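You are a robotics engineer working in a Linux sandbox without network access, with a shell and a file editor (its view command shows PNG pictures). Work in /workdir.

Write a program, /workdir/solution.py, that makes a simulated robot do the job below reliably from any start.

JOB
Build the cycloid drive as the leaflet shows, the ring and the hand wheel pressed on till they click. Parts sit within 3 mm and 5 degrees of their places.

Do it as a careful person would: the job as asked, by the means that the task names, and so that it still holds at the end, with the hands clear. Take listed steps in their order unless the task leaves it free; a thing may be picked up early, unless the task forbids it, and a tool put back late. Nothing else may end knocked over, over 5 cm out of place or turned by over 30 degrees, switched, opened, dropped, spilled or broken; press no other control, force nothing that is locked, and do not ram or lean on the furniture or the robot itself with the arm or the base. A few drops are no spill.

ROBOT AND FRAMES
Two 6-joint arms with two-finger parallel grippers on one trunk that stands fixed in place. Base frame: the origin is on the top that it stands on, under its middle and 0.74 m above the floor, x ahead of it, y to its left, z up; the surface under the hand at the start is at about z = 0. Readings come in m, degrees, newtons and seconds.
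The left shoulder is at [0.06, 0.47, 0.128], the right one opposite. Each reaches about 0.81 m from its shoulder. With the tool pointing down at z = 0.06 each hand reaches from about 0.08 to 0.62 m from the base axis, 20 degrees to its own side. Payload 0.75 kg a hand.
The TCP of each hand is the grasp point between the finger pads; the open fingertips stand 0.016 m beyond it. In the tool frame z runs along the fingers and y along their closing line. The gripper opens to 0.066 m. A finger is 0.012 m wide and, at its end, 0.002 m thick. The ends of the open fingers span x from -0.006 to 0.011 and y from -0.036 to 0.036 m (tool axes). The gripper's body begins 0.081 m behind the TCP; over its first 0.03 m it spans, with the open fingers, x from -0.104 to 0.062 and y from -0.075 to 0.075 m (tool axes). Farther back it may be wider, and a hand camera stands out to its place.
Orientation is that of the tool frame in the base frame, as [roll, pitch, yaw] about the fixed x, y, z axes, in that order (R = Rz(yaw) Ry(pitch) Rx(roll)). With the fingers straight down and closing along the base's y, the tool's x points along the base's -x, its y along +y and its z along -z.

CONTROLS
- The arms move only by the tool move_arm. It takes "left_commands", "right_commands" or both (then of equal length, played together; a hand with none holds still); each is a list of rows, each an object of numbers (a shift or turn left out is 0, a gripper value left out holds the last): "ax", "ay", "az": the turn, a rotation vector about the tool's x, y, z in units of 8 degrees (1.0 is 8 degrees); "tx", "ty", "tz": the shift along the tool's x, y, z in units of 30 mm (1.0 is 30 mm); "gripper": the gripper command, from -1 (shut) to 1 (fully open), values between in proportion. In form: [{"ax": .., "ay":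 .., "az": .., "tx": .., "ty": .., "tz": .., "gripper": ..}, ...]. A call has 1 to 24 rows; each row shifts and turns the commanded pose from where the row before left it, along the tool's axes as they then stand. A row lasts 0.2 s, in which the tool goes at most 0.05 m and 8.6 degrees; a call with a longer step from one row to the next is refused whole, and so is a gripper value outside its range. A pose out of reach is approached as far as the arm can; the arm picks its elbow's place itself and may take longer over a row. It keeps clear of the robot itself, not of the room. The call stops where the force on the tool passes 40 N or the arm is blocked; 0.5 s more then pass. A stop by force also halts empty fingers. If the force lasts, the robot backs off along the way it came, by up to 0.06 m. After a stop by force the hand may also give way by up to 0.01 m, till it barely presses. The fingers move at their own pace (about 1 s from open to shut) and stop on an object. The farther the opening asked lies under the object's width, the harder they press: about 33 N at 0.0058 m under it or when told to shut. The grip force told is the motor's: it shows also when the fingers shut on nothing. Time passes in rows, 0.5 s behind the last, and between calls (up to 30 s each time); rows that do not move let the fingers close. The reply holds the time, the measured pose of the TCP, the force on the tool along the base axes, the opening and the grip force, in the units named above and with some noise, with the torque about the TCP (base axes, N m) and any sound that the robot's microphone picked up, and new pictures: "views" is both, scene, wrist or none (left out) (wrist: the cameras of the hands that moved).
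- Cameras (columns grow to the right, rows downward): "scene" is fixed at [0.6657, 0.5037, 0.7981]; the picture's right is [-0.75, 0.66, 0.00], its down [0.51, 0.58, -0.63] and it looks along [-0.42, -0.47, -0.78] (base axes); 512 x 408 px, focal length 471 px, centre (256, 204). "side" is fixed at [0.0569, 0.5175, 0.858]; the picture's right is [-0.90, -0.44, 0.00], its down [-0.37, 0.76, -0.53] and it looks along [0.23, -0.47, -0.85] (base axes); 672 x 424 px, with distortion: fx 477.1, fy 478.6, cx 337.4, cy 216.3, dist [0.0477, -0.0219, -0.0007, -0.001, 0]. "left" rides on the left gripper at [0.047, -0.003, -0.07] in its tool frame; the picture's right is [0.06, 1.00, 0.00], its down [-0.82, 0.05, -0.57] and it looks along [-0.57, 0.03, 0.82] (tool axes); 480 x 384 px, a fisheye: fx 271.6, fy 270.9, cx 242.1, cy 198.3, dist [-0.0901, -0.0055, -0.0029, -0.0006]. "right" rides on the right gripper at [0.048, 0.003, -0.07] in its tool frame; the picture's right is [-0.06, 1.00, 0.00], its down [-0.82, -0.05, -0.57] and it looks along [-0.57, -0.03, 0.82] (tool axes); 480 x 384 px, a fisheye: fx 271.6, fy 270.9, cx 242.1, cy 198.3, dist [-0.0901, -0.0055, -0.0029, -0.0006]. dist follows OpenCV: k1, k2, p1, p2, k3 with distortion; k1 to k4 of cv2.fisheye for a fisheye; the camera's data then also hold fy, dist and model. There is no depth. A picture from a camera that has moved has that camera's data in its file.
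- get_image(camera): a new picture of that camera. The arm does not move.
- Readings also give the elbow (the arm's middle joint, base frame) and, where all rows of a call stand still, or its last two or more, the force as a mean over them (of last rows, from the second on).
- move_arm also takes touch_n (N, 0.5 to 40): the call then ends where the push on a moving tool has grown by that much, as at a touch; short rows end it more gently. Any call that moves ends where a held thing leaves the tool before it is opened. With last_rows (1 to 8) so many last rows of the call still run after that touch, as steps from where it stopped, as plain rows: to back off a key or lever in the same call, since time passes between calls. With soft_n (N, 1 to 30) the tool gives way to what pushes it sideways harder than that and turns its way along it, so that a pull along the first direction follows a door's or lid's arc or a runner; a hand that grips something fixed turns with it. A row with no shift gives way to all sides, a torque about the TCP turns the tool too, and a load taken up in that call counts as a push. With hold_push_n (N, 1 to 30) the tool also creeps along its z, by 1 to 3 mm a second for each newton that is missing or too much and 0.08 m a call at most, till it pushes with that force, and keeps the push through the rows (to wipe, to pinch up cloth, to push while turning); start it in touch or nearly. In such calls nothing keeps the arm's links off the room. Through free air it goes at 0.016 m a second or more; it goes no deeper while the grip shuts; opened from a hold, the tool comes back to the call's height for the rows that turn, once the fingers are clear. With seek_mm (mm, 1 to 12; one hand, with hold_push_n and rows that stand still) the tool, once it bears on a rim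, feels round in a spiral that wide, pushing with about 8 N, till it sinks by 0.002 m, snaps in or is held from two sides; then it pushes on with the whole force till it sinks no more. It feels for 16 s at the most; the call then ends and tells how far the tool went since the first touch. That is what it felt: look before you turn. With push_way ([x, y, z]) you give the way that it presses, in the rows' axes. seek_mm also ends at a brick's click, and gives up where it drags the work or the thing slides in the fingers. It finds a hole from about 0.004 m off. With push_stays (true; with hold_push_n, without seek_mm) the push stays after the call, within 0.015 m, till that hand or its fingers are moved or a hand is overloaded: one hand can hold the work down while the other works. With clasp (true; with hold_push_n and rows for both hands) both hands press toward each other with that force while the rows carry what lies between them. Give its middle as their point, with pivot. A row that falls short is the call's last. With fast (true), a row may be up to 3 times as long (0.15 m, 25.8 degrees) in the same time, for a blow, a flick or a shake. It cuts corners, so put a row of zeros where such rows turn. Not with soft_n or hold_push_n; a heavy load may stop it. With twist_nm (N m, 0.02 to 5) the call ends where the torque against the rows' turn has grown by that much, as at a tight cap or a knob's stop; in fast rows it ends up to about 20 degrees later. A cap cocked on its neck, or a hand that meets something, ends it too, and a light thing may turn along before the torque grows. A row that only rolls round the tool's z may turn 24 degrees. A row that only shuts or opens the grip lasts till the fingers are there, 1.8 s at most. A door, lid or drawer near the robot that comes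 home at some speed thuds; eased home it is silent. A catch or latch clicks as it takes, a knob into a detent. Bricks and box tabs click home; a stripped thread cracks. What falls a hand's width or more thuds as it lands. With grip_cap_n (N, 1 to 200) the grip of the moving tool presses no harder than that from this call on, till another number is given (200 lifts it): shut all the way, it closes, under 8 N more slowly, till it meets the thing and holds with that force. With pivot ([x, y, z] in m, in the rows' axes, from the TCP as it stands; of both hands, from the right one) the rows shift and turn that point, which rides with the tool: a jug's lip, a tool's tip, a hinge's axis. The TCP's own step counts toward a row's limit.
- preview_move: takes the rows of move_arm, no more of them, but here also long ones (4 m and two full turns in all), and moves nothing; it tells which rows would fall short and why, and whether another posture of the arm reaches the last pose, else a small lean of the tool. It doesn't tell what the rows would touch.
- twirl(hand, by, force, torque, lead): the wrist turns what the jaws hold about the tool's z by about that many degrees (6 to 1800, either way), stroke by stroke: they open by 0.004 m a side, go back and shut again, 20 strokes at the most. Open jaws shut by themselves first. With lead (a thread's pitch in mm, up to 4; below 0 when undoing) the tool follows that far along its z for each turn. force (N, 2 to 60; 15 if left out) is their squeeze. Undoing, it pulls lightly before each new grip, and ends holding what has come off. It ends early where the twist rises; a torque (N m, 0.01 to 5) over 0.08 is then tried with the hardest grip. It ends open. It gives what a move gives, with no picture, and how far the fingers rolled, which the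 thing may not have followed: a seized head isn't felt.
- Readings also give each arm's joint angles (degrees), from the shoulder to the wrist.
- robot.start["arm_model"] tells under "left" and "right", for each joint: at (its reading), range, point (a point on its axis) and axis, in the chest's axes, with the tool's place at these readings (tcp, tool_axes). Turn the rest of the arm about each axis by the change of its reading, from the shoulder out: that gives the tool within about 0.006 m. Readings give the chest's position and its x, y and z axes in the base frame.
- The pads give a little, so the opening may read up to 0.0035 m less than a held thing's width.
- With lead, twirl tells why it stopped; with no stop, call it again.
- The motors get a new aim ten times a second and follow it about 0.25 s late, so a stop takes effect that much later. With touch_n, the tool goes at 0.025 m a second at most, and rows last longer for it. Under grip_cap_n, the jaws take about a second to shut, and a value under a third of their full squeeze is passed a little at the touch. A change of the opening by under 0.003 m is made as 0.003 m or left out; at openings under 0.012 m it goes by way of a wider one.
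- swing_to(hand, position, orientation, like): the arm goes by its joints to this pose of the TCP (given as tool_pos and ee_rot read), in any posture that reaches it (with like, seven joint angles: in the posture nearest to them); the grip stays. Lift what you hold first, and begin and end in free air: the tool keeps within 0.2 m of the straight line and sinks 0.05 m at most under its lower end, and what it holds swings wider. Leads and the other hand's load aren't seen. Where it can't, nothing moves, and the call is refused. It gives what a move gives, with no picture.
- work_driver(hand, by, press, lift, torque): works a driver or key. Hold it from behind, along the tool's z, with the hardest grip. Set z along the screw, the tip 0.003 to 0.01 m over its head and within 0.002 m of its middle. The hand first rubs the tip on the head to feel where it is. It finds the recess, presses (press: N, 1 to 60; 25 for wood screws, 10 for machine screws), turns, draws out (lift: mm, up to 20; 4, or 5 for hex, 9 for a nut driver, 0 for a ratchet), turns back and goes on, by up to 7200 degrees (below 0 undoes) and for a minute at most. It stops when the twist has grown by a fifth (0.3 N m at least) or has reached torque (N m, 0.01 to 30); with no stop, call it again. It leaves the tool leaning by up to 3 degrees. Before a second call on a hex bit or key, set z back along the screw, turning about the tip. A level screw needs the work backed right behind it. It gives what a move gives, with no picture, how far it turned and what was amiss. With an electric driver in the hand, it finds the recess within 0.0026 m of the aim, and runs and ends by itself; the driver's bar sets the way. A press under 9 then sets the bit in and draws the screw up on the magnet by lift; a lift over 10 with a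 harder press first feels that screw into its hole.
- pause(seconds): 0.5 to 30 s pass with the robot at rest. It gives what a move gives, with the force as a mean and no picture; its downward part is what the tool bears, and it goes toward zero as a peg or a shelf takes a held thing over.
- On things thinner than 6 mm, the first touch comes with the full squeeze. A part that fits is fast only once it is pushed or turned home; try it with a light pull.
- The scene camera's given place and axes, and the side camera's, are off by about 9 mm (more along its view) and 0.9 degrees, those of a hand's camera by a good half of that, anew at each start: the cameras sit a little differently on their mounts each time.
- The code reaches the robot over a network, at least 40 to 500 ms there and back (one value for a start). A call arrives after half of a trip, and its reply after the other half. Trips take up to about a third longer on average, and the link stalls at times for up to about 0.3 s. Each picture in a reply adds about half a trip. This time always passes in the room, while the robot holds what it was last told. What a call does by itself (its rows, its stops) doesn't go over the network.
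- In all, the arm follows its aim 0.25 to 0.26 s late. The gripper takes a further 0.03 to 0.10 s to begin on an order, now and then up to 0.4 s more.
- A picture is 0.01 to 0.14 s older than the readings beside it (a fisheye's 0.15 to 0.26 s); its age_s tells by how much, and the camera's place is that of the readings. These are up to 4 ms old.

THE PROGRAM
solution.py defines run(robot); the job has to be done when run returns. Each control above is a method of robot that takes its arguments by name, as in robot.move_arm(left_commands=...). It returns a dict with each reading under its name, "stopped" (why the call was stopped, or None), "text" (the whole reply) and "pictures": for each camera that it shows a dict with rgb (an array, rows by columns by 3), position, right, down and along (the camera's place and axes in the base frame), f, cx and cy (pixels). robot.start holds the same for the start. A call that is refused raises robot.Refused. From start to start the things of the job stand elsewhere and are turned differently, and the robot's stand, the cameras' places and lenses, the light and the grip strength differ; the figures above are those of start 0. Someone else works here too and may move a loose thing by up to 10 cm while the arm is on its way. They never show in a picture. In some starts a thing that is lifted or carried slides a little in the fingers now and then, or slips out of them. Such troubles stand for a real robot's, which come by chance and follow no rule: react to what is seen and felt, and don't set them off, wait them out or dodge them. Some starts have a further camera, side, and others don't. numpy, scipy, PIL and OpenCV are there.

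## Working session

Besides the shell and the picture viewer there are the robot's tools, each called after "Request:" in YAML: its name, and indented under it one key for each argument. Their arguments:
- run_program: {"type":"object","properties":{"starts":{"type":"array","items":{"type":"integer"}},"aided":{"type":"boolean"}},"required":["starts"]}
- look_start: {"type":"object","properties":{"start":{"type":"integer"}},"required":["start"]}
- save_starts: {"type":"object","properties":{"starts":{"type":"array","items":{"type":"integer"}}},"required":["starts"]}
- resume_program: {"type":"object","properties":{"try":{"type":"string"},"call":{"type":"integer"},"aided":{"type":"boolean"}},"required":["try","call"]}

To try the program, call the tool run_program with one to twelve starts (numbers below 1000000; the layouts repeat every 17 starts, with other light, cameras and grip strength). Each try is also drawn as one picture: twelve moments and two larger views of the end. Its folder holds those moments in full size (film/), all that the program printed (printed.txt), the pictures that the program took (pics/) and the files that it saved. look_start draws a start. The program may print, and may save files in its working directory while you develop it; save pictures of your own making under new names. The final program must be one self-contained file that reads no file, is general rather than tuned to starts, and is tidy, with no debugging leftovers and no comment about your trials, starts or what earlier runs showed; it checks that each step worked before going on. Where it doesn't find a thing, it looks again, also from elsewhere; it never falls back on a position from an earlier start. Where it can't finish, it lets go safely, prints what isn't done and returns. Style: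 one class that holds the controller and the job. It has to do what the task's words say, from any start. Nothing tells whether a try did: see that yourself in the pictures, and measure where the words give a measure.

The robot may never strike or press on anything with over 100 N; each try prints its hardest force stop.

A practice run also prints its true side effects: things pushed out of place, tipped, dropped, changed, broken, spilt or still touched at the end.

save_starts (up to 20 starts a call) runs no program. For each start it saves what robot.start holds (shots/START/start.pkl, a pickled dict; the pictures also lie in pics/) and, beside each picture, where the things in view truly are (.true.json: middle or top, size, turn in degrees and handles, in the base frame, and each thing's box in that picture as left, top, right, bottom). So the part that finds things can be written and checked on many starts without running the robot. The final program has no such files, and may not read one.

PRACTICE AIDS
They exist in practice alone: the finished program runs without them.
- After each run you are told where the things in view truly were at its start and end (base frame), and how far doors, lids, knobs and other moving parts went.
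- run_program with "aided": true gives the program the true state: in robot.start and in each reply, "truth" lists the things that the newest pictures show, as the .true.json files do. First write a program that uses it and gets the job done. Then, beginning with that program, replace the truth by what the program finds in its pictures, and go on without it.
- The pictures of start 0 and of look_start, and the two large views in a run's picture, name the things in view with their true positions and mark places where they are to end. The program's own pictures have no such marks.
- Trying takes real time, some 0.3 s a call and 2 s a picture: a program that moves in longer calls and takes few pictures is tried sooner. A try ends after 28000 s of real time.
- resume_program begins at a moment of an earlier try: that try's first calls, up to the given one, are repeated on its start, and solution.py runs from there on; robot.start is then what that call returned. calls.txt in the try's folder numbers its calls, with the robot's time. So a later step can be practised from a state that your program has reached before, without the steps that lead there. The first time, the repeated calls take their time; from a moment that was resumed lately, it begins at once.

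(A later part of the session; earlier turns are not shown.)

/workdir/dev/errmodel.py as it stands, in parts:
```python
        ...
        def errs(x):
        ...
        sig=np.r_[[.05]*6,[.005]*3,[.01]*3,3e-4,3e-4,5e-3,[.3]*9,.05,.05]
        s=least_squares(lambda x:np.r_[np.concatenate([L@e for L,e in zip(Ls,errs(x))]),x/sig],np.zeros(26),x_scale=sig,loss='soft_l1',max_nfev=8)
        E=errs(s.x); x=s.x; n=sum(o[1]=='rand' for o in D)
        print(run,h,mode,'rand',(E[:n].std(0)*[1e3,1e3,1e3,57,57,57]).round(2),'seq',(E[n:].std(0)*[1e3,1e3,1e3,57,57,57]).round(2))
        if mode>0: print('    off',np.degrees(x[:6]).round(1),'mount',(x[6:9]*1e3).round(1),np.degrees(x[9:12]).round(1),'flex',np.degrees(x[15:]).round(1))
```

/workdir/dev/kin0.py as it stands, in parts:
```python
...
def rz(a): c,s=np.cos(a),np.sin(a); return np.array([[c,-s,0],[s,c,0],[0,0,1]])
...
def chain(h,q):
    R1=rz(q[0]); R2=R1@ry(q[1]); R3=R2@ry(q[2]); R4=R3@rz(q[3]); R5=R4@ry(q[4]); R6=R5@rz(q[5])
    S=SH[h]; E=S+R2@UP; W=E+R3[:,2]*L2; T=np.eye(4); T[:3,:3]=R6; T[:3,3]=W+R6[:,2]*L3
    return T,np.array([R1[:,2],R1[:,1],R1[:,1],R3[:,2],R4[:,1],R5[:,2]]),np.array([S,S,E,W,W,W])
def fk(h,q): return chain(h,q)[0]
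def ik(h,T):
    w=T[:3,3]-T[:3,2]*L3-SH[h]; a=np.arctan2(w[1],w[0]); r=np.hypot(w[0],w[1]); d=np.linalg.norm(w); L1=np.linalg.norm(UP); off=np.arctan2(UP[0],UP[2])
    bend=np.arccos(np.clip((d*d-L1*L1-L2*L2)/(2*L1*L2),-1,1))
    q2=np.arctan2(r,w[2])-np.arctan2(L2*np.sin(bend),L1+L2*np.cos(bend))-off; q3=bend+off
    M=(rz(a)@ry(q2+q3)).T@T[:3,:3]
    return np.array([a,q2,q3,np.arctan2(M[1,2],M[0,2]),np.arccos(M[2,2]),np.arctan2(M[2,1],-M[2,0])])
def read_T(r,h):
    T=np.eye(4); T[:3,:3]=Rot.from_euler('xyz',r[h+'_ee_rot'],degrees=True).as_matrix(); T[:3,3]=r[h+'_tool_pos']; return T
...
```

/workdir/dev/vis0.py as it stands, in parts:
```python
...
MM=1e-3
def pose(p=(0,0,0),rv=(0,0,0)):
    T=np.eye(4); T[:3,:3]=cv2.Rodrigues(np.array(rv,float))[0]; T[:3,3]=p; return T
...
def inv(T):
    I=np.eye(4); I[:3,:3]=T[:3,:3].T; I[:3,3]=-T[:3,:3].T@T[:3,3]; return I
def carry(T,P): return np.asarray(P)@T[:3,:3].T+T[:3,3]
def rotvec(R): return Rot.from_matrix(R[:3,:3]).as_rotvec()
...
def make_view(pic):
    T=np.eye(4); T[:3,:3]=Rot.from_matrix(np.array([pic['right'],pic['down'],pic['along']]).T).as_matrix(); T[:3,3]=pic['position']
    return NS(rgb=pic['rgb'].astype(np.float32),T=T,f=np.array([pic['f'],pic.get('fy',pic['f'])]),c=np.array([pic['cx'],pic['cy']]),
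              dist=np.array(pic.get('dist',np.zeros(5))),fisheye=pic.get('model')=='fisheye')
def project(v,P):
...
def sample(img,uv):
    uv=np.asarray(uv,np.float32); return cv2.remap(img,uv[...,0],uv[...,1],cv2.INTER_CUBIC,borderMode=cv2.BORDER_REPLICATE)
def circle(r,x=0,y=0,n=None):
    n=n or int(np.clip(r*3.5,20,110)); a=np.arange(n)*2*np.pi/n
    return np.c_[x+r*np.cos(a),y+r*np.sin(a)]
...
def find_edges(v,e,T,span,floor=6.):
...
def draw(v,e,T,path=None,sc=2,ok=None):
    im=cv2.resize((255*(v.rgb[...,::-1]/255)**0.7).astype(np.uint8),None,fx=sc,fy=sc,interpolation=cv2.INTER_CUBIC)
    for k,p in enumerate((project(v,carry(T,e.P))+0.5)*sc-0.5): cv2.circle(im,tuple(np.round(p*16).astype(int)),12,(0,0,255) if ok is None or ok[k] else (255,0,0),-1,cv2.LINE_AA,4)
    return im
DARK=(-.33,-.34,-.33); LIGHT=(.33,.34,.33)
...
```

```bash
cd /workdir; python3 - <<'E'
s=open('dev/errmodel.py').read()
a=s.index("        s=least_squares"); b=s.index("        print(run,h,mode")
s=s[:a]+'''        x=np.zeros(26); fun=lambda x:np.concatenate([L@e for L,e in zip(Ls,errs(x))])
        for it in range(5):
            r=fun(x); J=np.stack([(fun(x+d*1e-5)-r)/1e-5 for d in np.eye(26)],1)
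            w=np.repeat(1/(1+(r.reshape(-1,6)**2).mean(1)/4),6) if it>1 else np.ones(len(r))
            x=x-np.linalg.solve(J.T@(w[:,None]*J)+np.diag(1/sig**2),J.T@(w*r)+x/sig**2)
        E=errs(x); n=sum(o[1]=='rand' for o in D)
'''+s[b:]
open('dev/errmodel.py','w').write(s)
E
time python3 dev/errmodel.py
```

```text
007_start0 right 0 rand [0.31 0.32 0.61 0.18 0.15 0.08] seq [0.21 0.11 0.23 0.07 0.08 0.05]
007_start0 right 1 rand [0.22 0.3  0.49 0.14 0.16 0.07] seq [0.21 0.11 0.24 0.07 0.08 0.05]
    off [-1.1  0.9  0.2  1.7  1.4  0.4] mount [-6.   7.5  1.4] [-0.7 -0.4 -0.2] flex [-1.2 -1.7 -0.5 -5.5 -4.   2.2 -1.1 -0.8  4.   0.   0. ]
007_start0 right 2 rand [0.21 0.27 0.48 0.14 0.16 0.07] seq [0.21 0.11 0.24 0.07 0.08 0.05]
    off [-1.1  1.1  0.1  1.8  1.3  0.4] mount [-6.1  7.5  1.3] [-0.7 -0.4 -0.2] flex [-1.2 -2.4 -0.  -6.  -4.6 -0.9 -1.2 -1.2  4.4  0.   0.1]
007_start0 left 0 rand [0.53 1.35 1.17 0.38 0.28 0.18] seq [0.19 0.15 0.15 0.23 0.11 0.04]
007_start0 left 1 rand [0.53 1.36 1.18 0.38 0.28 0.17] seq [0.17 0.14 0.15 0.23 0.11 0.04]
    off [-1.6 -0.9  1.3  4.  -0.5 -4.3] mount [ 6.4  4.4 -8.3] [0.3 0.4 0. ] flex [ 0.5  3.1 -5.2  1.5 -1.9 -2.6  1.8  2.1 -1.3  0.   0. ]
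007_start0 left 2 rand [0.53 1.36 1.16 0.38 0.28 0.17] seq [0.17 0.14 0.15 0.23 0.11 0.04]
    off [-1.6 -1.1  1.8  4.  -0.4 -4.3] mount [ 6.4  4.2 -8.2] [0.3 0.4 0. ] flex [ 0.5  4.1 -7.   1.4 -2.4 -5.5  2.   2.4 -2.   0.   0.1]
007_start13 right 0 rand [0.42 0.38 0.77 0.13 0.17 0.09] seq [0.26 0.15 0.28 0.07 0.07 0.1 ]
007_start13 right 1 rand [0.4  0.36 0.52 0.14 0.18 0.09] seq [0.26 0.15 0.29 0.07 0.07 0.1 ]
    off [-0.7 -1.1  0.9  2.7 -1.5  3.7] mount [-2.9 -3.5 -4.3] [0.6 0.5 0.5] flex [ 1.4  0.7  0.3 -5.8  1.9  6.9  2.9  2.8  2.4  0.   0. ]
007_start13 right 2 rand [0.38 0.36 0.53 0.14 0.17 0.09] seq [0.26 0.15 0.29 0.07 0.07 0.1 ]
    off [-0.7 -1.1  0.9  2.7 -1.5  3.7] mount [-2.9 -3.6 -4.1] [0.6 0.5 0.6] flex [ 1.4  0.9  0.2 -5.9 -0.   7.9  2.8  2.7  2.2  0.  -0. ]
007_start13 left 0 rand [0.6  0.49 1.14 0.26 0.29 0.14] seq [0.11 0.13 0.2  0.18 0.1  0.04]
007_start13 left 1 rand [0.61 0.5  0.97 0.28 0.31 0.13] seq [0.12 0.13 0.21 0.18 0.1  0.04]
    off [-1.   0.3 -1.1  1.2 -1.7  1.4] mount [-2.5 -1.3 10.7] [-0.5 -0.   0.1] flex [ 1.3 -3.   4.   1.3  0.6 -1.1  1.2  1.5 -1.4  0.   0. ]
007_start13 left 2 rand [0.61 0.49 0.97 0.28 0.31 0.13] seq [0.12 0.13 0.21 0.18 0.1  0.04]
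    off [-1.   0.3 -1.   1.2 -1.7  1.4] mount [-2.5 -1.3 10.7] [-0.5 -0.   0.1] flex [ 1.4 -2.8  3.8  1.4  0.9  0.   1.3  1.6 -1.5 -0.  -0. ]
real	0m15.185s
user	0m12.634s
sys	0m0.113s
```

```bash
cd /workdir; cat > dev/plot.py <<'E'
import numpy as np, cv2
COL=[(200,0,0),(0,0,220),(0,150,0),(0,140,220),(160,0,160),(90,90,90)]
def plot(series,w=900,h=200,title='',x=None,dots=False):
    im=np.full((h,w,3),255,np.uint8); lo=min(np.nanmin(s) for s in series); hi=max(np.nanmax(s) for s in series); hi+=1e-9
    Y=lambda v:int((h-8-(v-lo)/(hi-lo)*(h-24)))
    if lo<0<hi: cv2.line(im,(0,Y(0)),(w,Y(0)),(200,200,200))
    for k,s in enumerate(series):
        xx=np.arange(len(s)) if x is None else np.array(x); xx=(xx-xx.min())/(np.ptp(xx)+1e-12)*(w-10)+5
        pts=np.array([(int(a),Y(b)) for a,b in zip(xx,s) if np.isfinite(b)])
        if not dots: cv2.polylines(im,[pts],False,COL[k%6],1,cv2.LINE_AA)
        for p in pts: cv2.circle(im,tuple(int(c) for c in p),2,COL[k%6],-1)
    cv2.putText(im,f'{title} [{lo:.2f},{hi:.2f}]'+('' if x is None else f' x[{min(x):.2f},{max(x):.2f}]'),(3,12),0,0.42,(0,0,0)); cv2.rectangle(im,(0,0),(w-1,h-1),(0,0,0))
    return im
E
python3 - <<'E'
import sys,pickle; sys.path.insert(0,'dev')
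from kin0 import *; from plot import plot
D=pickle.load(open('runs/006_start3/data.pkl','rb')); h='right'
def Tof(p,R): T=np.eye(4);T[:3,:3]=R;T[:3,3]=p;return T
qc=np.degrees([ik(h,Tof(P,R)) for P,R,r in D]); qm=np.degrees([ik(h,read_T(r,h)) for P,R,r in D])
A=np.vstack([plot([qc[:,j]-qc[0,j],qm[:,j]-qc[0,j]],title=f'j{j}',h=230) for j in(0,1,2,4)])
L=pickle.load(open('runs/007_start0/log.pkl','rb'))
cols=[]
for h in('right','left'):
    S=[l for l in L if l[1]==h]
    qc=np.degrees([ik(h,Tof(*l[3])) for l in S]); qm=np.degrees([ik(h,read_T(l[2],h)) for l in S])
    cols.append(np.vstack([plot([(qc-qm)[1:,j]],x=np.arcsinh(np.diff(qm[:,j])*3),title=f'{h} e{j}',w=450,h=153,dots=True) for j in range(6)]+[np.zeros((2,450,3),np.uint8)]))
cv2.imwrite('dev/g.png',np.hstack([A]+cols))
E
```

```text
(no output)
```

View /workdir/dev/g.png

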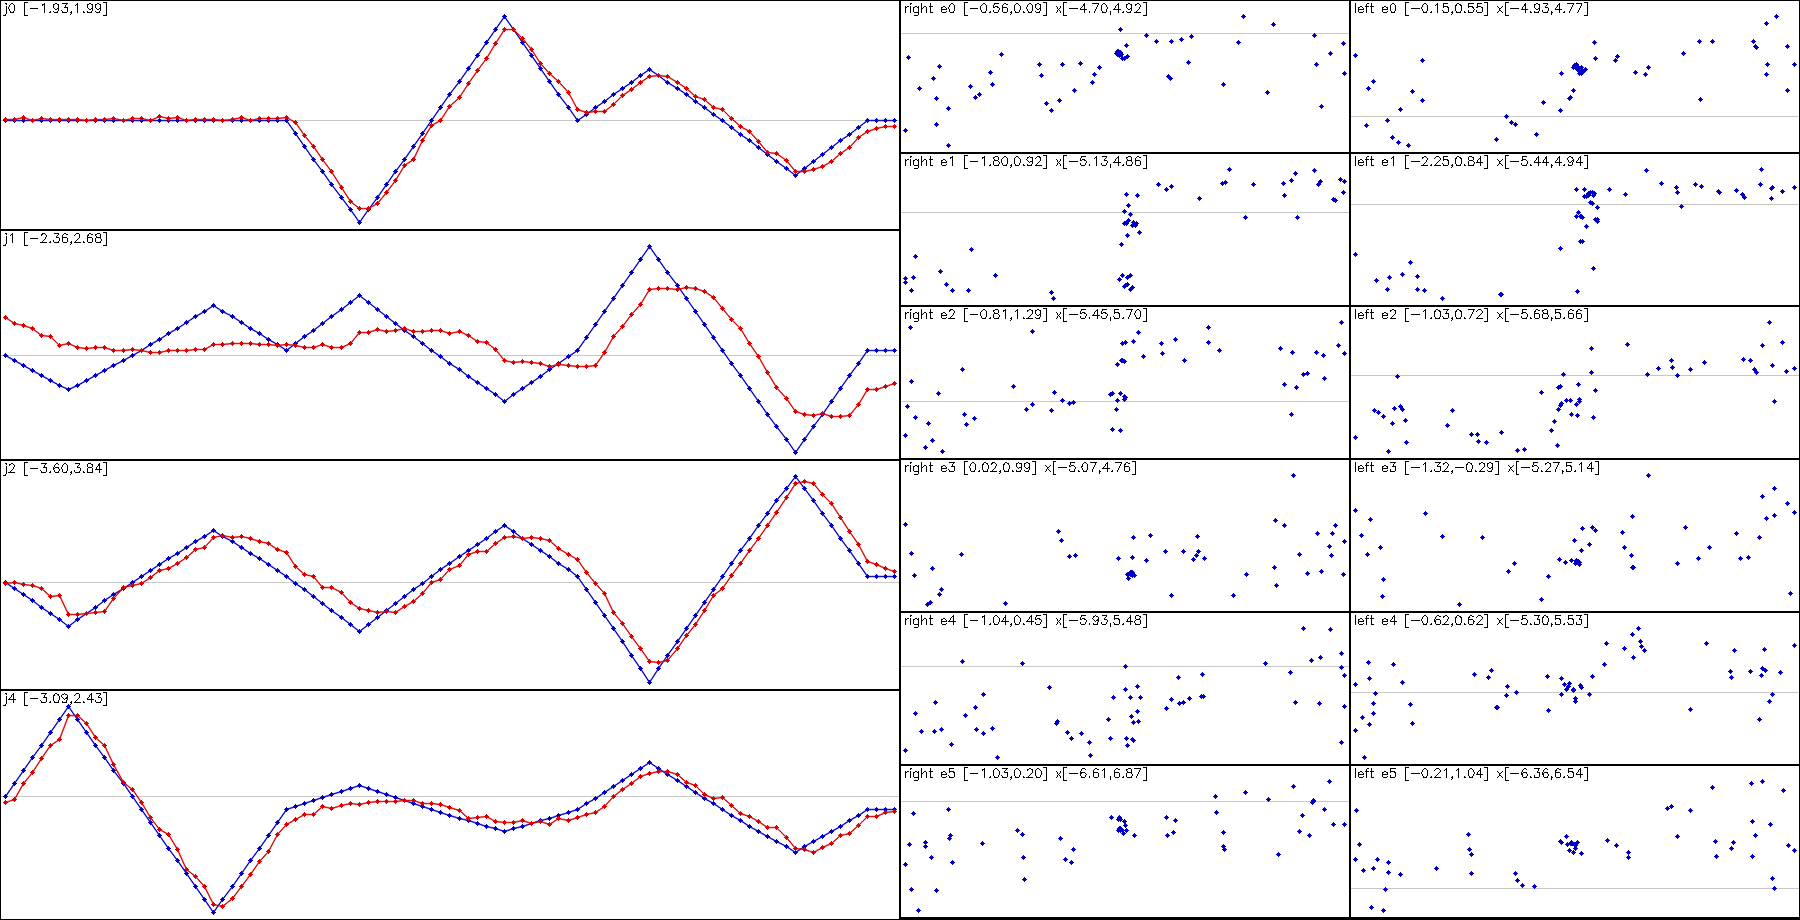

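```bash
cd /workdir; python3 - <<'E'
import sys,pickle; sys.path.insert(0,'dev')
from kin0 import *; from plot import plot
def Tof(p,R): T=np.eye(4);T[:3,:3]=R;T[:3,3]=p;return T
def tau(h,r,mean=True):
    q=ik(h,read_T(r,h)); T,ax,pt=chain(h,q); F=np.array(r.get(h+'_mean force',r[h+'_force'])); M=np.array(r[h+'_wrist_torque'])
    return (ax*(np.cross(T[:3,3]-pt,F)+M)).sum(1)
cols=[]
D=pickle.load(open('runs/006_start3/data.pkl','rb'))
sets=[('right',[(Tof(P,R),r) for P,R,r in D])]
for run in('007_start0','007_start13'):
  L=pickle.load(open(f'runs/{run}/log.pkl','rb'))
  for h in('right','left'): sets.append((h,[(Tof(*l[3]),l[2]) for l in L if l[1]==h and l[0]=='seq']))
for h,S in sets:
    e=np.degrees([ik(h,T)-ik(h,read_T(r,h)) for T,r in S]); t=np.array([tau(h,r) for T,r in S])
    print(h,[ (np.polyfit(e[:,j],t[:,j],1)[0].round(2).item(),np.polyfit(e[:,j],t[:,j],1)[1].round(2).item(),np.std(t[:,j]-np.polyval(np.polyfit(e[:,j],t[:,j],1),e[:,j])).round(2).item()) for j in range(6)])
    cols.append(np.vstack([plot([t[:,j]],x=e[:,j],title=f'{h} tau{j}',w=360,h=140,dots=True) for j in range(6)]))
cv2.imwrite('dev/g.png',np.hstack(cols))
print(S[0][1]['text'][:900])
E
```

```text
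right [(-0.22, -0.02, 0.2), (0.03, 0.12, 0.38), (-1.91, -0.31, 0.36), (-0.04, -0.01, 0.09), (1.45, -0.15, 0.32), (-0.01, -0.0, 0.02)]
right [(-0.18, -0.05, 0.08), (0.08, 0.13, 0.38), (-1.67, 0.62, 0.37), (-0.12, 0.04, 0.03), (1.38, 0.67, 0.33), (0.02, 0.01, 0.02)]
left [(-0.08, 0.01, 0.08), (0.0, 0.12, 0.38), (-1.73, -0.22, 0.46), (-0.05, -0.05, 0.03), (0.93, 0.18, 0.47), (0.0, 0.0, 0.02)]
right [(-0.29, -0.03, 0.09), (0.1, 0.13, 0.43), (-1.67, -0.21, 0.55), (-0.02, 0.02, 0.03), (1.15, 0.16, 0.45), (-0.0, 0.0, 0.02)]
left [(-0.35, 0.05, 0.12), (0.02, 0.07, 0.38), (-1.93, -0.86, 0.56), (0.08, 0.06, 0.05), (0.49, 0.05, 0.45), (-0.01, 0.01, 0.02)]
time_s: 209.8
left_tool_pos: [0.3121, 0.04, 0.0869]
left_ee_rot: [179.5, 10.2, 120.2]
left_force: [-1.7, 3.6, -0.6]
left_mean force: [-2.26, 3.26, -0.72]
left_wrist_torque: [-0.05, -0.02, 0.01]
left_finger_gap: 0.066
left_finger_force: 0.2
left_joint angles: [59.8, 24.4, 0.0, 83.7, -0.6, 61.8, 0.3]
left_elbow: [0.1492, 0.3162, 0.377]
right_tool_pos: [0.2182, -0.3505, 0.2513]
right_ee_rot: [179.7, 0.5, -149.9]
right_force: [0.2, 0.3, 0.5]
right_mean force: [0.03, -0.08, -0.13]
right_wrist_torque: [-0.01, 0.04, -0.05]
right_finger_gap: 0.066
right_finger_force: 0.1
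right_joint angles: [36.9, -30.6, 0.0, 114.0, 0.2, 96.1, 6.8]
right_elbow: [-0.0209, -0.5307, 0.4169]
left joints allow a turn about the tool's z of: [170.0, -170.0]
chest position: [0.0, 0.0, 0.128]
chest axes: [[1.0, 0.0, 0.0], [0.0, 1.0, 0.0], [0.0, 0.0, 1.0]]
```

```bash
cd /workdir; python3 - <<'E'
import sys,pickle; sys.path.insert(0,'dev')
from kin0 import *
def Tof(p,R): T=np.eye(4);T[:3,:3]=R;T[:3,3]=p;return T
D=pickle.load(open('runs/006_start3/data.pkl','rb'))
sets=[('right',[(Tof(P,R),r) for P,R,r in D])]
for run in('007_start0','007_start13'):
  L=pickle.load(open(f'runs/{run}/log.pkl','rb'))
  for h in('right','left'): sets.append((h,[(Tof(*l[3]),l[2]) for l in L if l[1]==h and l[0]=='seq']))
for h,S in sets[:3]:
  for hyp in('full','pos','pos3','w.1','w.2'):
    A=[];b=[]
    for T,r in S:
        q=ik(h,read_T(r,h)); e=ik(h,T)-q; Tt,ax,pt=chain(h,q); Jv=np.cross(ax,Tt[:3,3]-pt)
        M={'full':lambda:np.linalg.inv(np.c_[Jv,ax])[:3],'pos':lambda:np.linalg.pinv(Jv),'pos3':lambda:np.c_[np.linalg.inv(Jv[:3]),np.zeros((3,3))],
           'w.1':lambda:np.linalg.solve(np.c_[Jv,ax].T@np.c_[Jv,ax]+np.diag([1e-3]*3+[.1]*3),np.c_[Jv,ax].T)[:3],'w.2':lambda:np.linalg.solve(np.c_[Jv,ax].T@np.c_[Jv,ax]+np.eye(6)*.0025,np.c_[Jv,ax].T)[:3]}[hyp]()
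        A.append(np.c_[-M*e,np.eye(3)]); b.append(r.get(h+'_mean force',r[h+'_force']))
    A=np.vstack(A);b=np.concatenate(b); x=np.linalg.lstsq(A,b,rcond=None)[0]; print(h,hyp,x[:6].round(1),(A@x-b).std().round(2),b.std().round(2))
  print(np.std([r[h+'_wrist_torque'] for T,r in S],0))
E
```

```text
right full [-50.   29.   50.4 666.8  11.3  57. ] 0.61 1.75
right pos [ 19.6  24.5 185.3  71.5  87.3  -0. ] 0.77 1.75
right pos3 [13.2 14.  77.3 -0.   0.   0. ] 0.96 1.75
right w.1 [-55.1  31.6  60.9 332.2  22.3  75.3] 0.62 1.75
right w.2 [-51.9  30.7  55.5 685.1  13.1  59.6] 0.61 1.75
[0.078 0.043 0.021]
right full [  7.2  26.3  42.9 -67.6  -7.1   6.7] 0.56 1.68
right pos [ 21.   29.9 210.7  39.9 196.7  -0. ] 0.54 1.68
right pos3 [ 9.1 14.1 64.4  0.   0.   0. ] 0.86 1.68
right w.1 [   3.9   30.1   49.  -118.7   16.6    4.7] 0.58 1.68
right w.2 [  7.5  28.2  46.9 -73.2  -3.1   7. ] 0.56 1.68
[0.073 0.042 0.024]
left full [ -0.1  32.1  44.4 -89.9 -24.6  12.9] 0.62 1.85
left pos [ 16.5  29.8 207.   36.8 154.2   0. ] 0.74 1.85
left pos3 [ 5.1 29.6 61.6  0.  -0.   0. ] 0.91 1.85
left w.1 [  -1.    39.    54.9 -154.5  -12.2    9.1] 0.66 1.85
left w.2 [   1.    36.    51.6 -106.3  -24.8   13.6] 0.63 1.85
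[0.058 0.036 0.024]
```

```bash
cd /workdir; cat > dev/fitfinger.py <<'E'
import sys,pickle; sys.path.insert(0,'dev')
from kin0 import *
names=['xa','xb','xc','yc','xe','ye','t','dgap']
p=np.array([6.5,-2,-22,1.5,14,14,1.,0])
def fedges(p,gap):
    xa,xb,xc,yc,xe,ye,t,dg=p; P=[];T=[];N=[]
    for s in(-1,1):
        for a,b,n,k in(((xb,0,16),(xc,yc,-30),(-1,-1,0),24),((xa,t,16),(xe,ye,-18),(1,1,1),24),((xa,0,16),(xb,0,16),(0,-1,1),6)):
            a,b=np.array(a,float),np.array(b,float); u=np.linspace(.15,.85,k)[:,None] if k<10 else np.linspace(.04,1,k)[:,None]
            P.append((a+(b-a)*u+[0,gap*500+dg,0])*[1,s,1]*MM); T.append(np.tile((b-a)/np.linalg.norm(b-a)*[1,s,1],(k,1))); N.append(np.tile(np.array(n)*[1,s,1],(k,1)))
    P=np.vstack(P); return NS(P=P,T=np.vstack(T),N=np.vstack(N)*1.,hue=np.tile(DARK,(len(P),1)).astype(np.float32))
groups=[]
for s in range(17):
    d=pickle.load(open(f'shots/{s}/start.pkl','rb'))
    for h in('left','right'):
        v=make_view(d['pictures'][h]); groups.append(NS(M=inv(read_T(d,h))@v.T,views=[(v,.066)],x=np.zeros(6),name=(s,h)))
L=pickle.load(open('runs/006_start3/log.pkl','rb'))
g=groups[7]
for i,gap in zip(range(7,12),(.066,.0495,.033,.0165,.0066)): g.views.append((make_view(L[i][2]['pictures']['right']),gap))
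def Tc(g,x): return inv(pose(x[:3])@g.M@pose((0,0,0),x[3:]))
for g in groups:
    v,gap=g.views[0]; e=fedges(p,gap); im=np.log(cv2.GaussianBlur(v.rgb.mean(2),(0,0),2)+20)
    grid=np.stack(np.meshgrid(*[np.arange(-12,13,1.5)*MM]*3),-1).reshape(-1,3); T=inv(g.M)
    uv,n,_,_=find_edges(v,e,T,2); uv=project(v,carry(T,e.P[None]-grid[:,None]))
    sc=(sample(im,uv+4*n)-sample(im,uv-4*n)).mean(1); g.x[:3]=grid[sc.argmax()]
sig=np.r_[[.005]*3,[.008]*3]
for span in(12,10,8,6,5,4,3,3,2,2,2):
    A=np.diag([1e-2]*7+[1e-2]); bb=np.zeros(len(p)); R=[]
    for g in groups:
        data=[]
        for v,gap in g.views:
            uv,n,off,gr=find_edges(v,fedges(p,gap),Tc(g,g.x),span); data.append((v,gap,uv+n*off[:,None],n,gr))
        res=lambda x,p:np.concatenate([((project(v,carry(Tc(g,x),fedges(p,gap).P))-goal)*n).sum(1) for v,gap,goal,n,gr in data]); gr=np.concatenate([d[4] for d in data])
        for it in range(2):
            r=res(g.x,p); Jp=np.stack([(res(g.x+d*1e-5,p)-r)/1e-5 for d in np.eye(6)],1); s=max(.3,span/5); w=(gr>8)/(1+(r/s)**2)/s**2
            H=Jp.T@(w[:,None]*Jp)+np.diag(1/sig**2); gp=Jp.T@(w*r)+g.x/sig**2
            if it==1:
                Js=np.stack([(res(g.x,p+d*1e-2)-r)/1e-2 for d in np.eye(len(p))],1); C=Jp.T@(w[:,None]*Js)
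                A+=Js.T@(w[:,None]*Js)-C.T@np.linalg.solve(H,C); bb+=Js.T@(w*r)-C.T@np.linalg.solve(H,gp); g.C=np.linalg.solve(H,C)
            g.x=g.x-np.linalg.solve(H,gp)
        R.append(np.median(abs(r)))
    dp=-np.linalg.solve(A,bb); p=p+dp
    for g in groups: g.x=g.x-g.C@dp
    print(span,p.round(2),np.percentile(R,[50,90,100]).round(2))
X=np.array([g.x for g in groups]); print(X.mean(0)*[1e3,1e3,1e3,57,57,57],X.std(0)*[1e3,1e3,1e3,57,57,57])
for i in(0,1,26,27): g=groups[i]; print(g.name,g.M[:3,:3].T@g.x[:3]*1e3,np.degrees(g.x[3:]))
g=groups[7]; cv2.imwrite('dev/g.png',np.vstack([np.hstack([draw(v,fedges(p,gap),Tc(g,g.x),sc=1.3) for v,gap in vs]) for vs in(g.views[:3],g.views[3:])]))
E
python3 dev/fitfinger.py
```

```text
12 [  9.76   0.23 -14.13   2.54  16.49  16.19   1.14   0.09] [0.93 1.61 1.89]
10 [  9.8   -0.15 -16.14   4.12  16.4   16.85   1.47  -0.06] [0.27 0.37 0.46]
8 [  9.77  -0.14 -16.54   4.43  16.42  16.82   1.6   -0.08] [0.14 0.18 0.31]
6 [  9.75  -0.13 -16.63   4.48  16.44  16.74   1.66  -0.08] [0.12 0.15 0.29]
5 [  9.76  -0.13 -16.65   4.5   16.45  16.69   1.65  -0.08] [0.08 0.12 0.26]
4 [  9.76  -0.13 -16.66   4.5   16.47  16.62   1.66  -0.08] [0.07 0.11 0.26]
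3 [  9.75  -0.13 -16.66   4.5   16.49  16.55   1.68  -0.08] [0.07 0.1  0.25]
3 [  9.75  -0.12 -16.66   4.51  16.5   16.52   1.7   -0.09] [0.07 0.1  0.24]
2 [  9.73  -0.13 -16.68   4.51  16.52  16.45   1.72  -0.09] [0.07 0.09 0.24]
2 [  9.73  -0.13 -16.7    4.53  16.52  16.44   1.73  -0.09] [0.07 0.1  0.23]
2 [  9.73  -0.12 -16.73   4.54  16.52  16.45   1.74  -0.09] [0.07 0.09 0.22]
[ 0.001 -0.531  0.783 -0.014  0.13  -0.114] [3.787 3.448 4.467 0.362 0.367 0.228]
(0, 'left') [ 5.383  2.365 -9.173] [-0.027  0.758 -0.299]
(0, 'right') [-5.91   5.055  2.348] [-0.269 -0.401 -0.162]
(13, 'left') [-3.022 -1.387 10.277] [-0.663  0.66  -0.522]
(13, 'right') [-2.915 -3.392 -2.932] [ 0.747  0.612 -0.186]
```

View /workdir/dev/g.png

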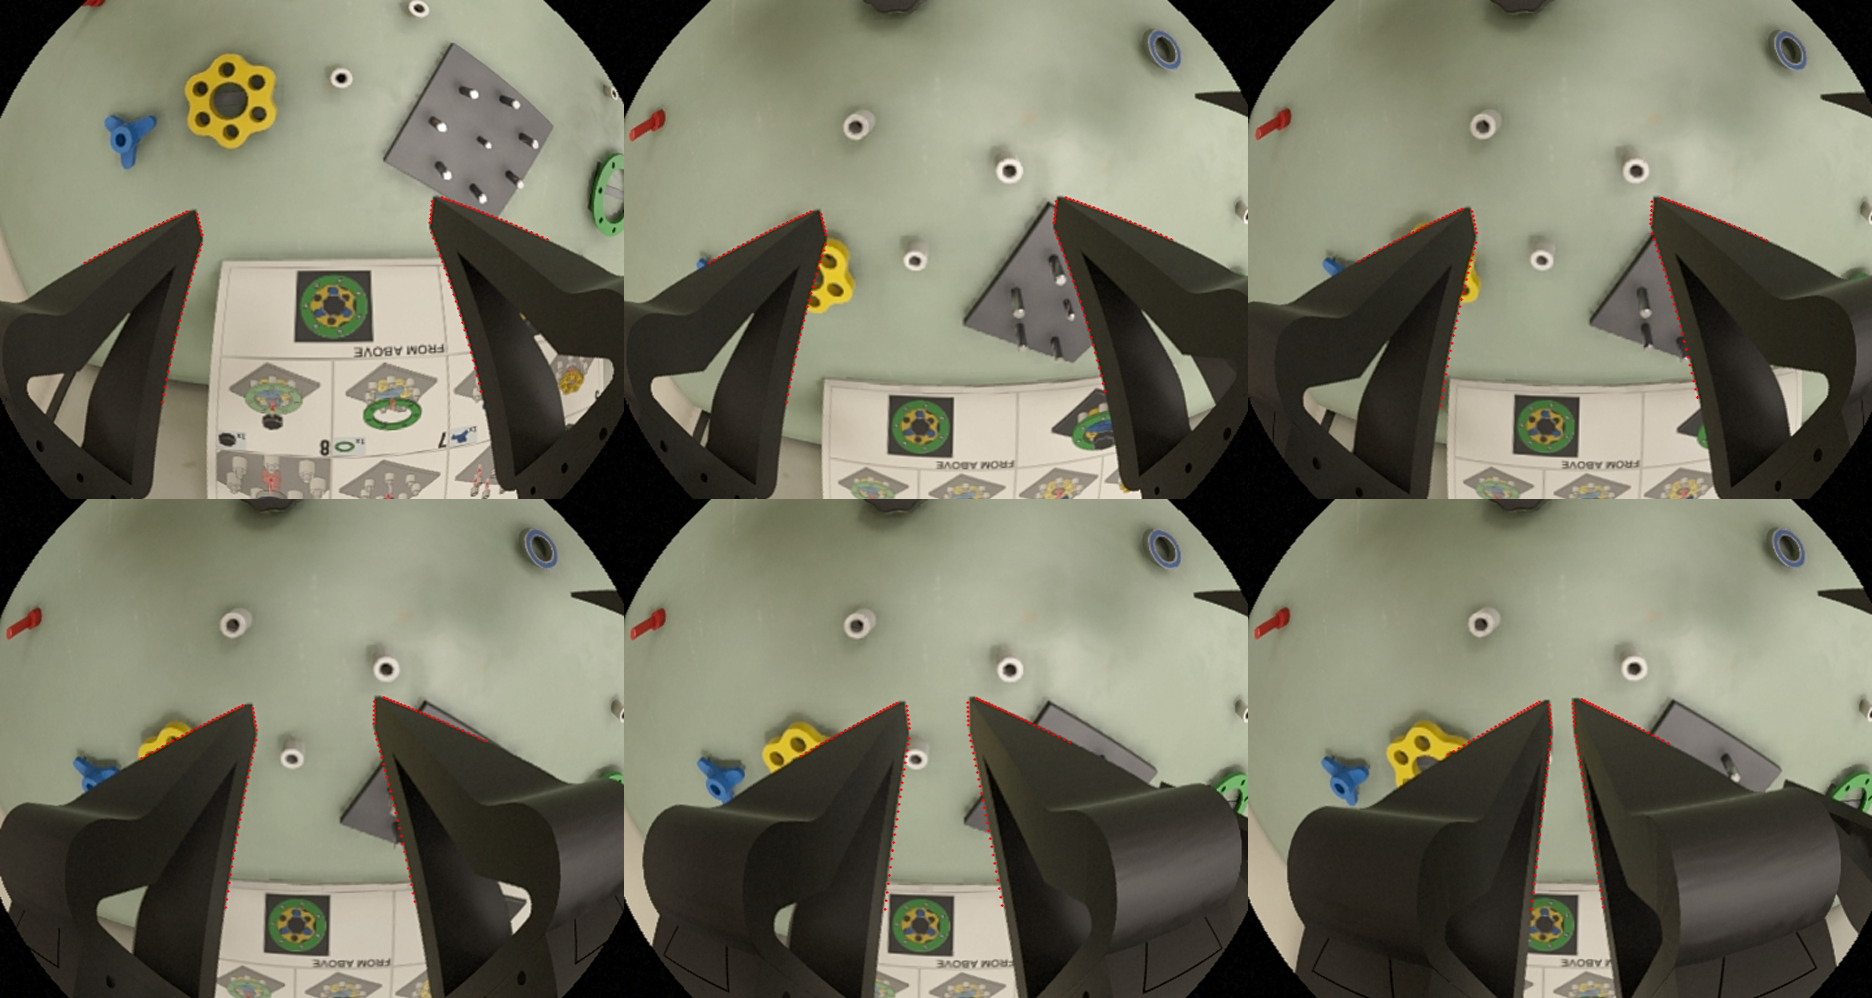

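```bash
cd /workdir; (cat dev/vis0.py; grep -v "^from vis0" dev/kin0.py) > solution.py; cat >> solution.py <<'E'
import pickle
def run(robot):
    r=robot.start; H=('left','right'); cmd={}
    for h in H:
        cmd[h]=read_T(r,h); cmd[h][:3,:3]=np.diag([-1.,1,-1])
    def row(h,T):
        D=inv(cmd[h])@T; cmd[h]=T; t=D[:3,3]/.03; a=np.degrees(rotvec(D))/8
        return dict(zip(('tx','ty','tz','ax','ay','az'),map(float,np.r_[t,a])))
    rng=np.random.default_rng(0); log=[]
    d=np.radians([.2,1.1,.55,.1,.2,.1])
    for xy in((0.3,0.1),(0.25,0.25)):
        rows={}
        for h in H:
            s=1 if h=='left' else -1; G=np.eye(4); G[:3,:3]=rz(-s*.9)@np.diag([-1.,1,-1]); G[:3,3]=[xy[0],s*(xy[1]+.03),0.08]
            q0,q1=ik(h,cmd[h]),ik(h,G); rows[h+'_commands']=[row(h,fk(h,q0+(q1-q0)*u)) for u in np.linspace(0,1,21)[1:]]
        r=robot.move_arm(**rows); home={h:ik(h,cmd[h]) for h in H}
        for k in range(100 if xy[0]==.3 else 50):
            rows={}; rec={}; n=2 if k%2 else 3
            for h in H:
                q=ik(h,read_T(r,h)); s=np.where(abs(q-home[h])>.02,-np.sign(q-home[h]),rng.choice([-1,1],6))
                A=s*(d*rng.uniform(0,1.4,6)+np.radians(rng.uniform(0,.6,6))); end=np.sign(A)*np.maximum(abs(A)-d,0)
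                rows[h+'_commands']=[row(h,fk(h,q+A)) for i in range(n)]+[row(h,fk(h,q+end))]; rec[h]=[q,A,end]
            r=robot.move_arm(**rows)
            for h in H: rec[h].append(ik(h,read_T(r,h)))
            if k%10==9:
                r=robot.pause(seconds=2)
                for h in H: rec[h].append(ik(h,read_T(r,h)))
            log.append((n,rec,r['stopped']))
    pickle.dump(log,open('pulse.pkl','wb'))
E
```

```text
(no output)
```

Request:
run_program:
  starts: [19,20,24]
  aided: true

```text
start 19: the program ran to its end; ended at 274 s after 167 calls; force stops 0; side effects: none; picture: runs/008_start19/film.png
truly, at the start (base frame, m): drive base middle [0.378, -0.01, 0.018], turned -36.0 degrees; roller middle [0.181, -0.08, 0.009], turned -13.0 degrees; roller middle [0.235, -0.103, 0.009], turned -65.0 degrees; roller middle [0.219, 0.2, 0.009], turned 37.0 degrees; roller middle [0.468, 0.3, 0.009], turned 107.0 degrees; roller middle [0.168, -0.119, 0.009], turned -37.0 degrees; roller middle [0.103, 0.001, 0.009], turned 142.0 degrees; roller middle [0.175, 0.131, 0.009], turned 127.0 degrees; eccentric cam middle [0.225, -0.021, 0.021], turned -43.0 degrees; cam bearing middle [0.341, -0.289, 0.005], turned 69.0 degrees; lobed disc middle [0.359, -0.167, 0.014], turned -59.0 degrees; output flange middle [0.244, -0.305, 0.014], turned -85.0 degrees; pin ring middle [0.338, 0.172, 0.012], turned -71.0 degrees; hand wheel middle [0.428, -0.384, 0.009], turned -154.0 degrees; ring rest middle [0.338, 0.172, 0.005], turned -71.0 degrees; disc rest middle [0.359, -0.167, 0.005], turned -59.0 degrees
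truly, at the end (base frame, m): drive base middle [0.378, -0.01, 0.018], turned -36.0 degrees; roller middle [0.181, -0.08, 0.009], turned -13.0 degrees; roller middle [0.235, -0.103, 0.009], turned -65.0 degrees; roller middle [0.219, 0.2, 0.009], turned 37.0 degrees; roller middle [0.468, 0.3, 0.009], turned 107.0 degrees; roller middle [0.168, -0.119, 0.009], turned -37.0 degrees; roller middle [0.103, 0.001, 0.009], turned 142.0 degrees; roller middle [0.175, 0.131, 0.009], turned 127.0 degrees; eccentric cam middle [0.225, -0.021, 0.021], turned -43.0 degrees; cam bearing middle [0.341, -0.289, 0.005], turned 69.0 degrees; lobed disc middle [0.359, -0.167, 0.014], turned -59.0 degrees; output flange middle [0.244, -0.305, 0.014], turned -85.0 degrees; pin ring middle [0.338, 0.172, 0.012], turned -71.0 degrees; hand wheel middle [0.428, -0.384, 0.009], turned -154.0 degrees; ring rest middle [0.338, 0.172, 0.005], turned -71.0 degrees; disc rest middle [0.359, -0.167, 0.005], turned -59.0 degrees

start 20: the program ran to its end; ended at 292 s after 167 calls; force stops 0; side effects: none; picture: runs/008_start20/film.png
truly, at the start (base frame, m): drive base middle [0.362, 0.028, 0.018], turned 151.0 degrees; roller middle [0.274, 0.213, 0.009], turned 157.0 degrees; roller middle [0.26, 0.274, 0.009], turned 173.0 degrees; roller middle [0.252, -0.025, 0.009], turned -173.0 degrees; roller middle [0.0, 0.077, 0.009], turned -74.0 degrees; roller middle [0.315, -0.087, 0.009], turned -9.0 degrees; roller middle [0.219, -0.114, 0.009], turned 52.0 degrees; roller middle [0.255, 0.363, 0.009], turned 121.0 degrees; eccentric cam middle [0.166, -0.315, 0.021], turned 84.0 degrees; cam bearing middle [0.155, 0.089, 0.005], turned -89.0 degrees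; lobed disc middle [0.325, -0.174, 0.014], turned -93.0 degrees; output flange middle [0.345, -0.28, 0.014], turned 76.0 degrees; pin ring middle [0.399, 0.242, 0.012], turned -95.0 degrees; hand wheel middle [0.13, -0.084, 0.009], turned -48.0 degrees; disc rest middle [0.325, -0.174, 0.005], turned -93.0 degrees; leaflet middle [0.581, -0.001, 0.133], turned -91.0 degrees
truly, at the end (base frame, m): drive base middle [0.362, 0.028, 0.018], turned 151.0 degrees; roller middle [0.274, 0.213, 0.009], turned 157.0 degrees; roller middle [0.26, 0.274, 0.009], turned 173.0 degrees; roller middle [0.252, -0.025, 0.009], turned -173.0 degrees; roller middle [0.0, 0.077, 0.009], turned -74.0 degrees; roller middle [0.315, -0.087, 0.009], turned -9.0 degrees; roller middle [0.219, -0.114, 0.009], turned 52.0 degrees; roller middle [0.255, 0.363, 0.009], turned 121.0 degrees; eccentric cam middle [0.166, -0.315, 0.021], turned 84.0 degrees; cam bearing middle [0.155, 0.089, 0.005], turned -89.0 degrees; lobed disc middle [0.325, -0.174, 0.014], turned -93.0 degrees; output flange middle [0.345, -0.28, 0.014], turned 76.0 degrees; pin ring middle [0.399, 0.242, 0.012], turned -95.0 degrees; hand wheel middle [0.13, -0.084, 0.009], turned -48.0 degrees; ring rest middle [0.399, 0.242, 0.005], turned -95.0 degrees; disc rest middle [0.325, -0.174, 0.005], turned -93.0 degrees

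start 24: the program ran to its end; ended at 304 s after 167 calls; force stops 0; side effects: none; picture: runs/008_start24/film.png
truly, at the start (base frame, m): drive base middle [0.291, 0.091, 0.018], turned -77.0 degrees; roller middle [0.324, 0.378, 0.009], turned -138.0 degrees; roller middle [0.271, 0.211, 0.009], turned 27.0 degrees; roller middle [0.411, 0.034, 0.009], turned -37.0 degrees; roller middle [0.114, 0.024, 0.009], turned -24.0 degrees; roller middle [0.405, 0.142, 0.009], turned 4.0 degrees; roller middle [0.135, 0.108, 0.009], turned 100.0 degrees; roller middle [0.231, 0.211, 0.009], turned -5.0 degrees; eccentric cam middle [0.209, -0.281, 0.021], turned 95.0 degrees; cam bearing middle [0.341, -0.29, 0.005], turned -145.0 degrees; lobed disc middle [0.198, -0.075, 0.014], turned -101.0 degrees; output flange middle [0.164, -0.177, 0.014], turned 80.0 degrees; pin ring middle [0.416, 0.251, 0.012], turned -89.0 degrees; hand wheel middle [0.363, -0.186, 0.009], turned 126.0 degrees; ring rest middle [0.416, 0.251, 0.005], turned -89.0 degrees; disc rest middle [0.198, -0.075, 0.005], turned -101.0 degrees
truly, at the end (base frame, m): drive base middle [0.227, 0.09, 0.018], turned -79.0 degrees; roller middle [0.324, 0.378, 0.009], turned -138.0 degrees; roller middle [0.271, 0.211, 0.009], turned 27.0 degrees; roller middle [0.411, 0.034, 0.009], turned -37.0 degrees; roller middle [0.114, 0.024, 0.009], turned -24.0 degrees; roller middle [0.405, 0.142, 0.009], turned 4.0 degrees; roller middle [0.135, 0.108, 0.009], turned 100.0 degrees; roller middle [0.231, 0.211, 0.009], turned -5.0 degrees; eccentric cam middle [0.209, -0.281, 0.021], turned 95.0 degrees; cam bearing middle [0.341, -0.29, 0.005], turned -145.0 degrees; lobed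 disc middle [0.198, -0.075, 0.014], turned -101.0 degrees; output flange middle [0.164, -0.177, 0.014], turned 80.0 degrees; pin ring middle [0.416, 0.251, 0.012], turned -89.0 degrees; hand wheel middle [0.363, -0.186, 0.009], turned 126.0 degrees; ring rest middle [0.416, 0.251, 0.005], turned -89.0 degrees; disc rest middle [0.198, -0.075, 0.005], turned -101.0 degrees
```

```bash
cd /workdir; python3 - <<'E'
import sys,pickle,glob; sys.path.insert(0,'dev')
from kin0 import *; from plot import plot
cols=[]
for f in sorted(glob.glob('runs/008*/pulse.pkl')):
    L=pickle.load(open(f,'rb'))
    for h in('left','right'):
        A=np.degrees([l[1][h][1] for l in L]); dq=np.degrees([l[1][h][3]-l[1][h][0] for l in L]); n=np.array([l[0] for l in L]); k=np.arange(len(L))
        cr=np.degrees([l[1][h][4]-l[1][h][3] for l in L if len(l[1][h])>4]); print(h,'creep',cr.std(0),cr.mean(0))
        cols.append(np.vstack([plot([np.where(m,dq[:,j],np.nan) for m in((n==2)&(k<100),(n==3)&(k<100),k>=100)],x=A[:,j],title=f'{h[0]}{j}',w=320,h=200,dots=True) for j in range(6)]))
cv2.imwrite('dev/g.png',np.hstack(cols))
E
```

```text
left creep [0.029 0.031 0.068 0.039 0.066 0.037] [ 0.013 -0.017 -0.003 -0.005  0.028  0.017]
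right creep [0.041 0.03  0.053 0.039 0.029 0.05 ] [ 0.007 -0.027 -0.026 -0.02   0.03  -0.006]
left creep [0.026 0.034 0.086 0.027 0.066 0.061] [-0.001 -0.013  0.008 -0.004  0.026  0.014]
right creep [0.018 0.036 0.05  0.012 0.05  0.026] [-0.006 -0.016 -0.051  0.001  0.054 -0.001]
left creep [0.026 0.035 0.072 0.043 0.065 0.028] [-0.004 -0.003 -0.031  0.006  0.062  0.003]
right creep [0.036 0.035 0.076 0.034 0.061 0.041] [ 0.015 -0.006 -0.071 -0.022  0.061  0.007]
```

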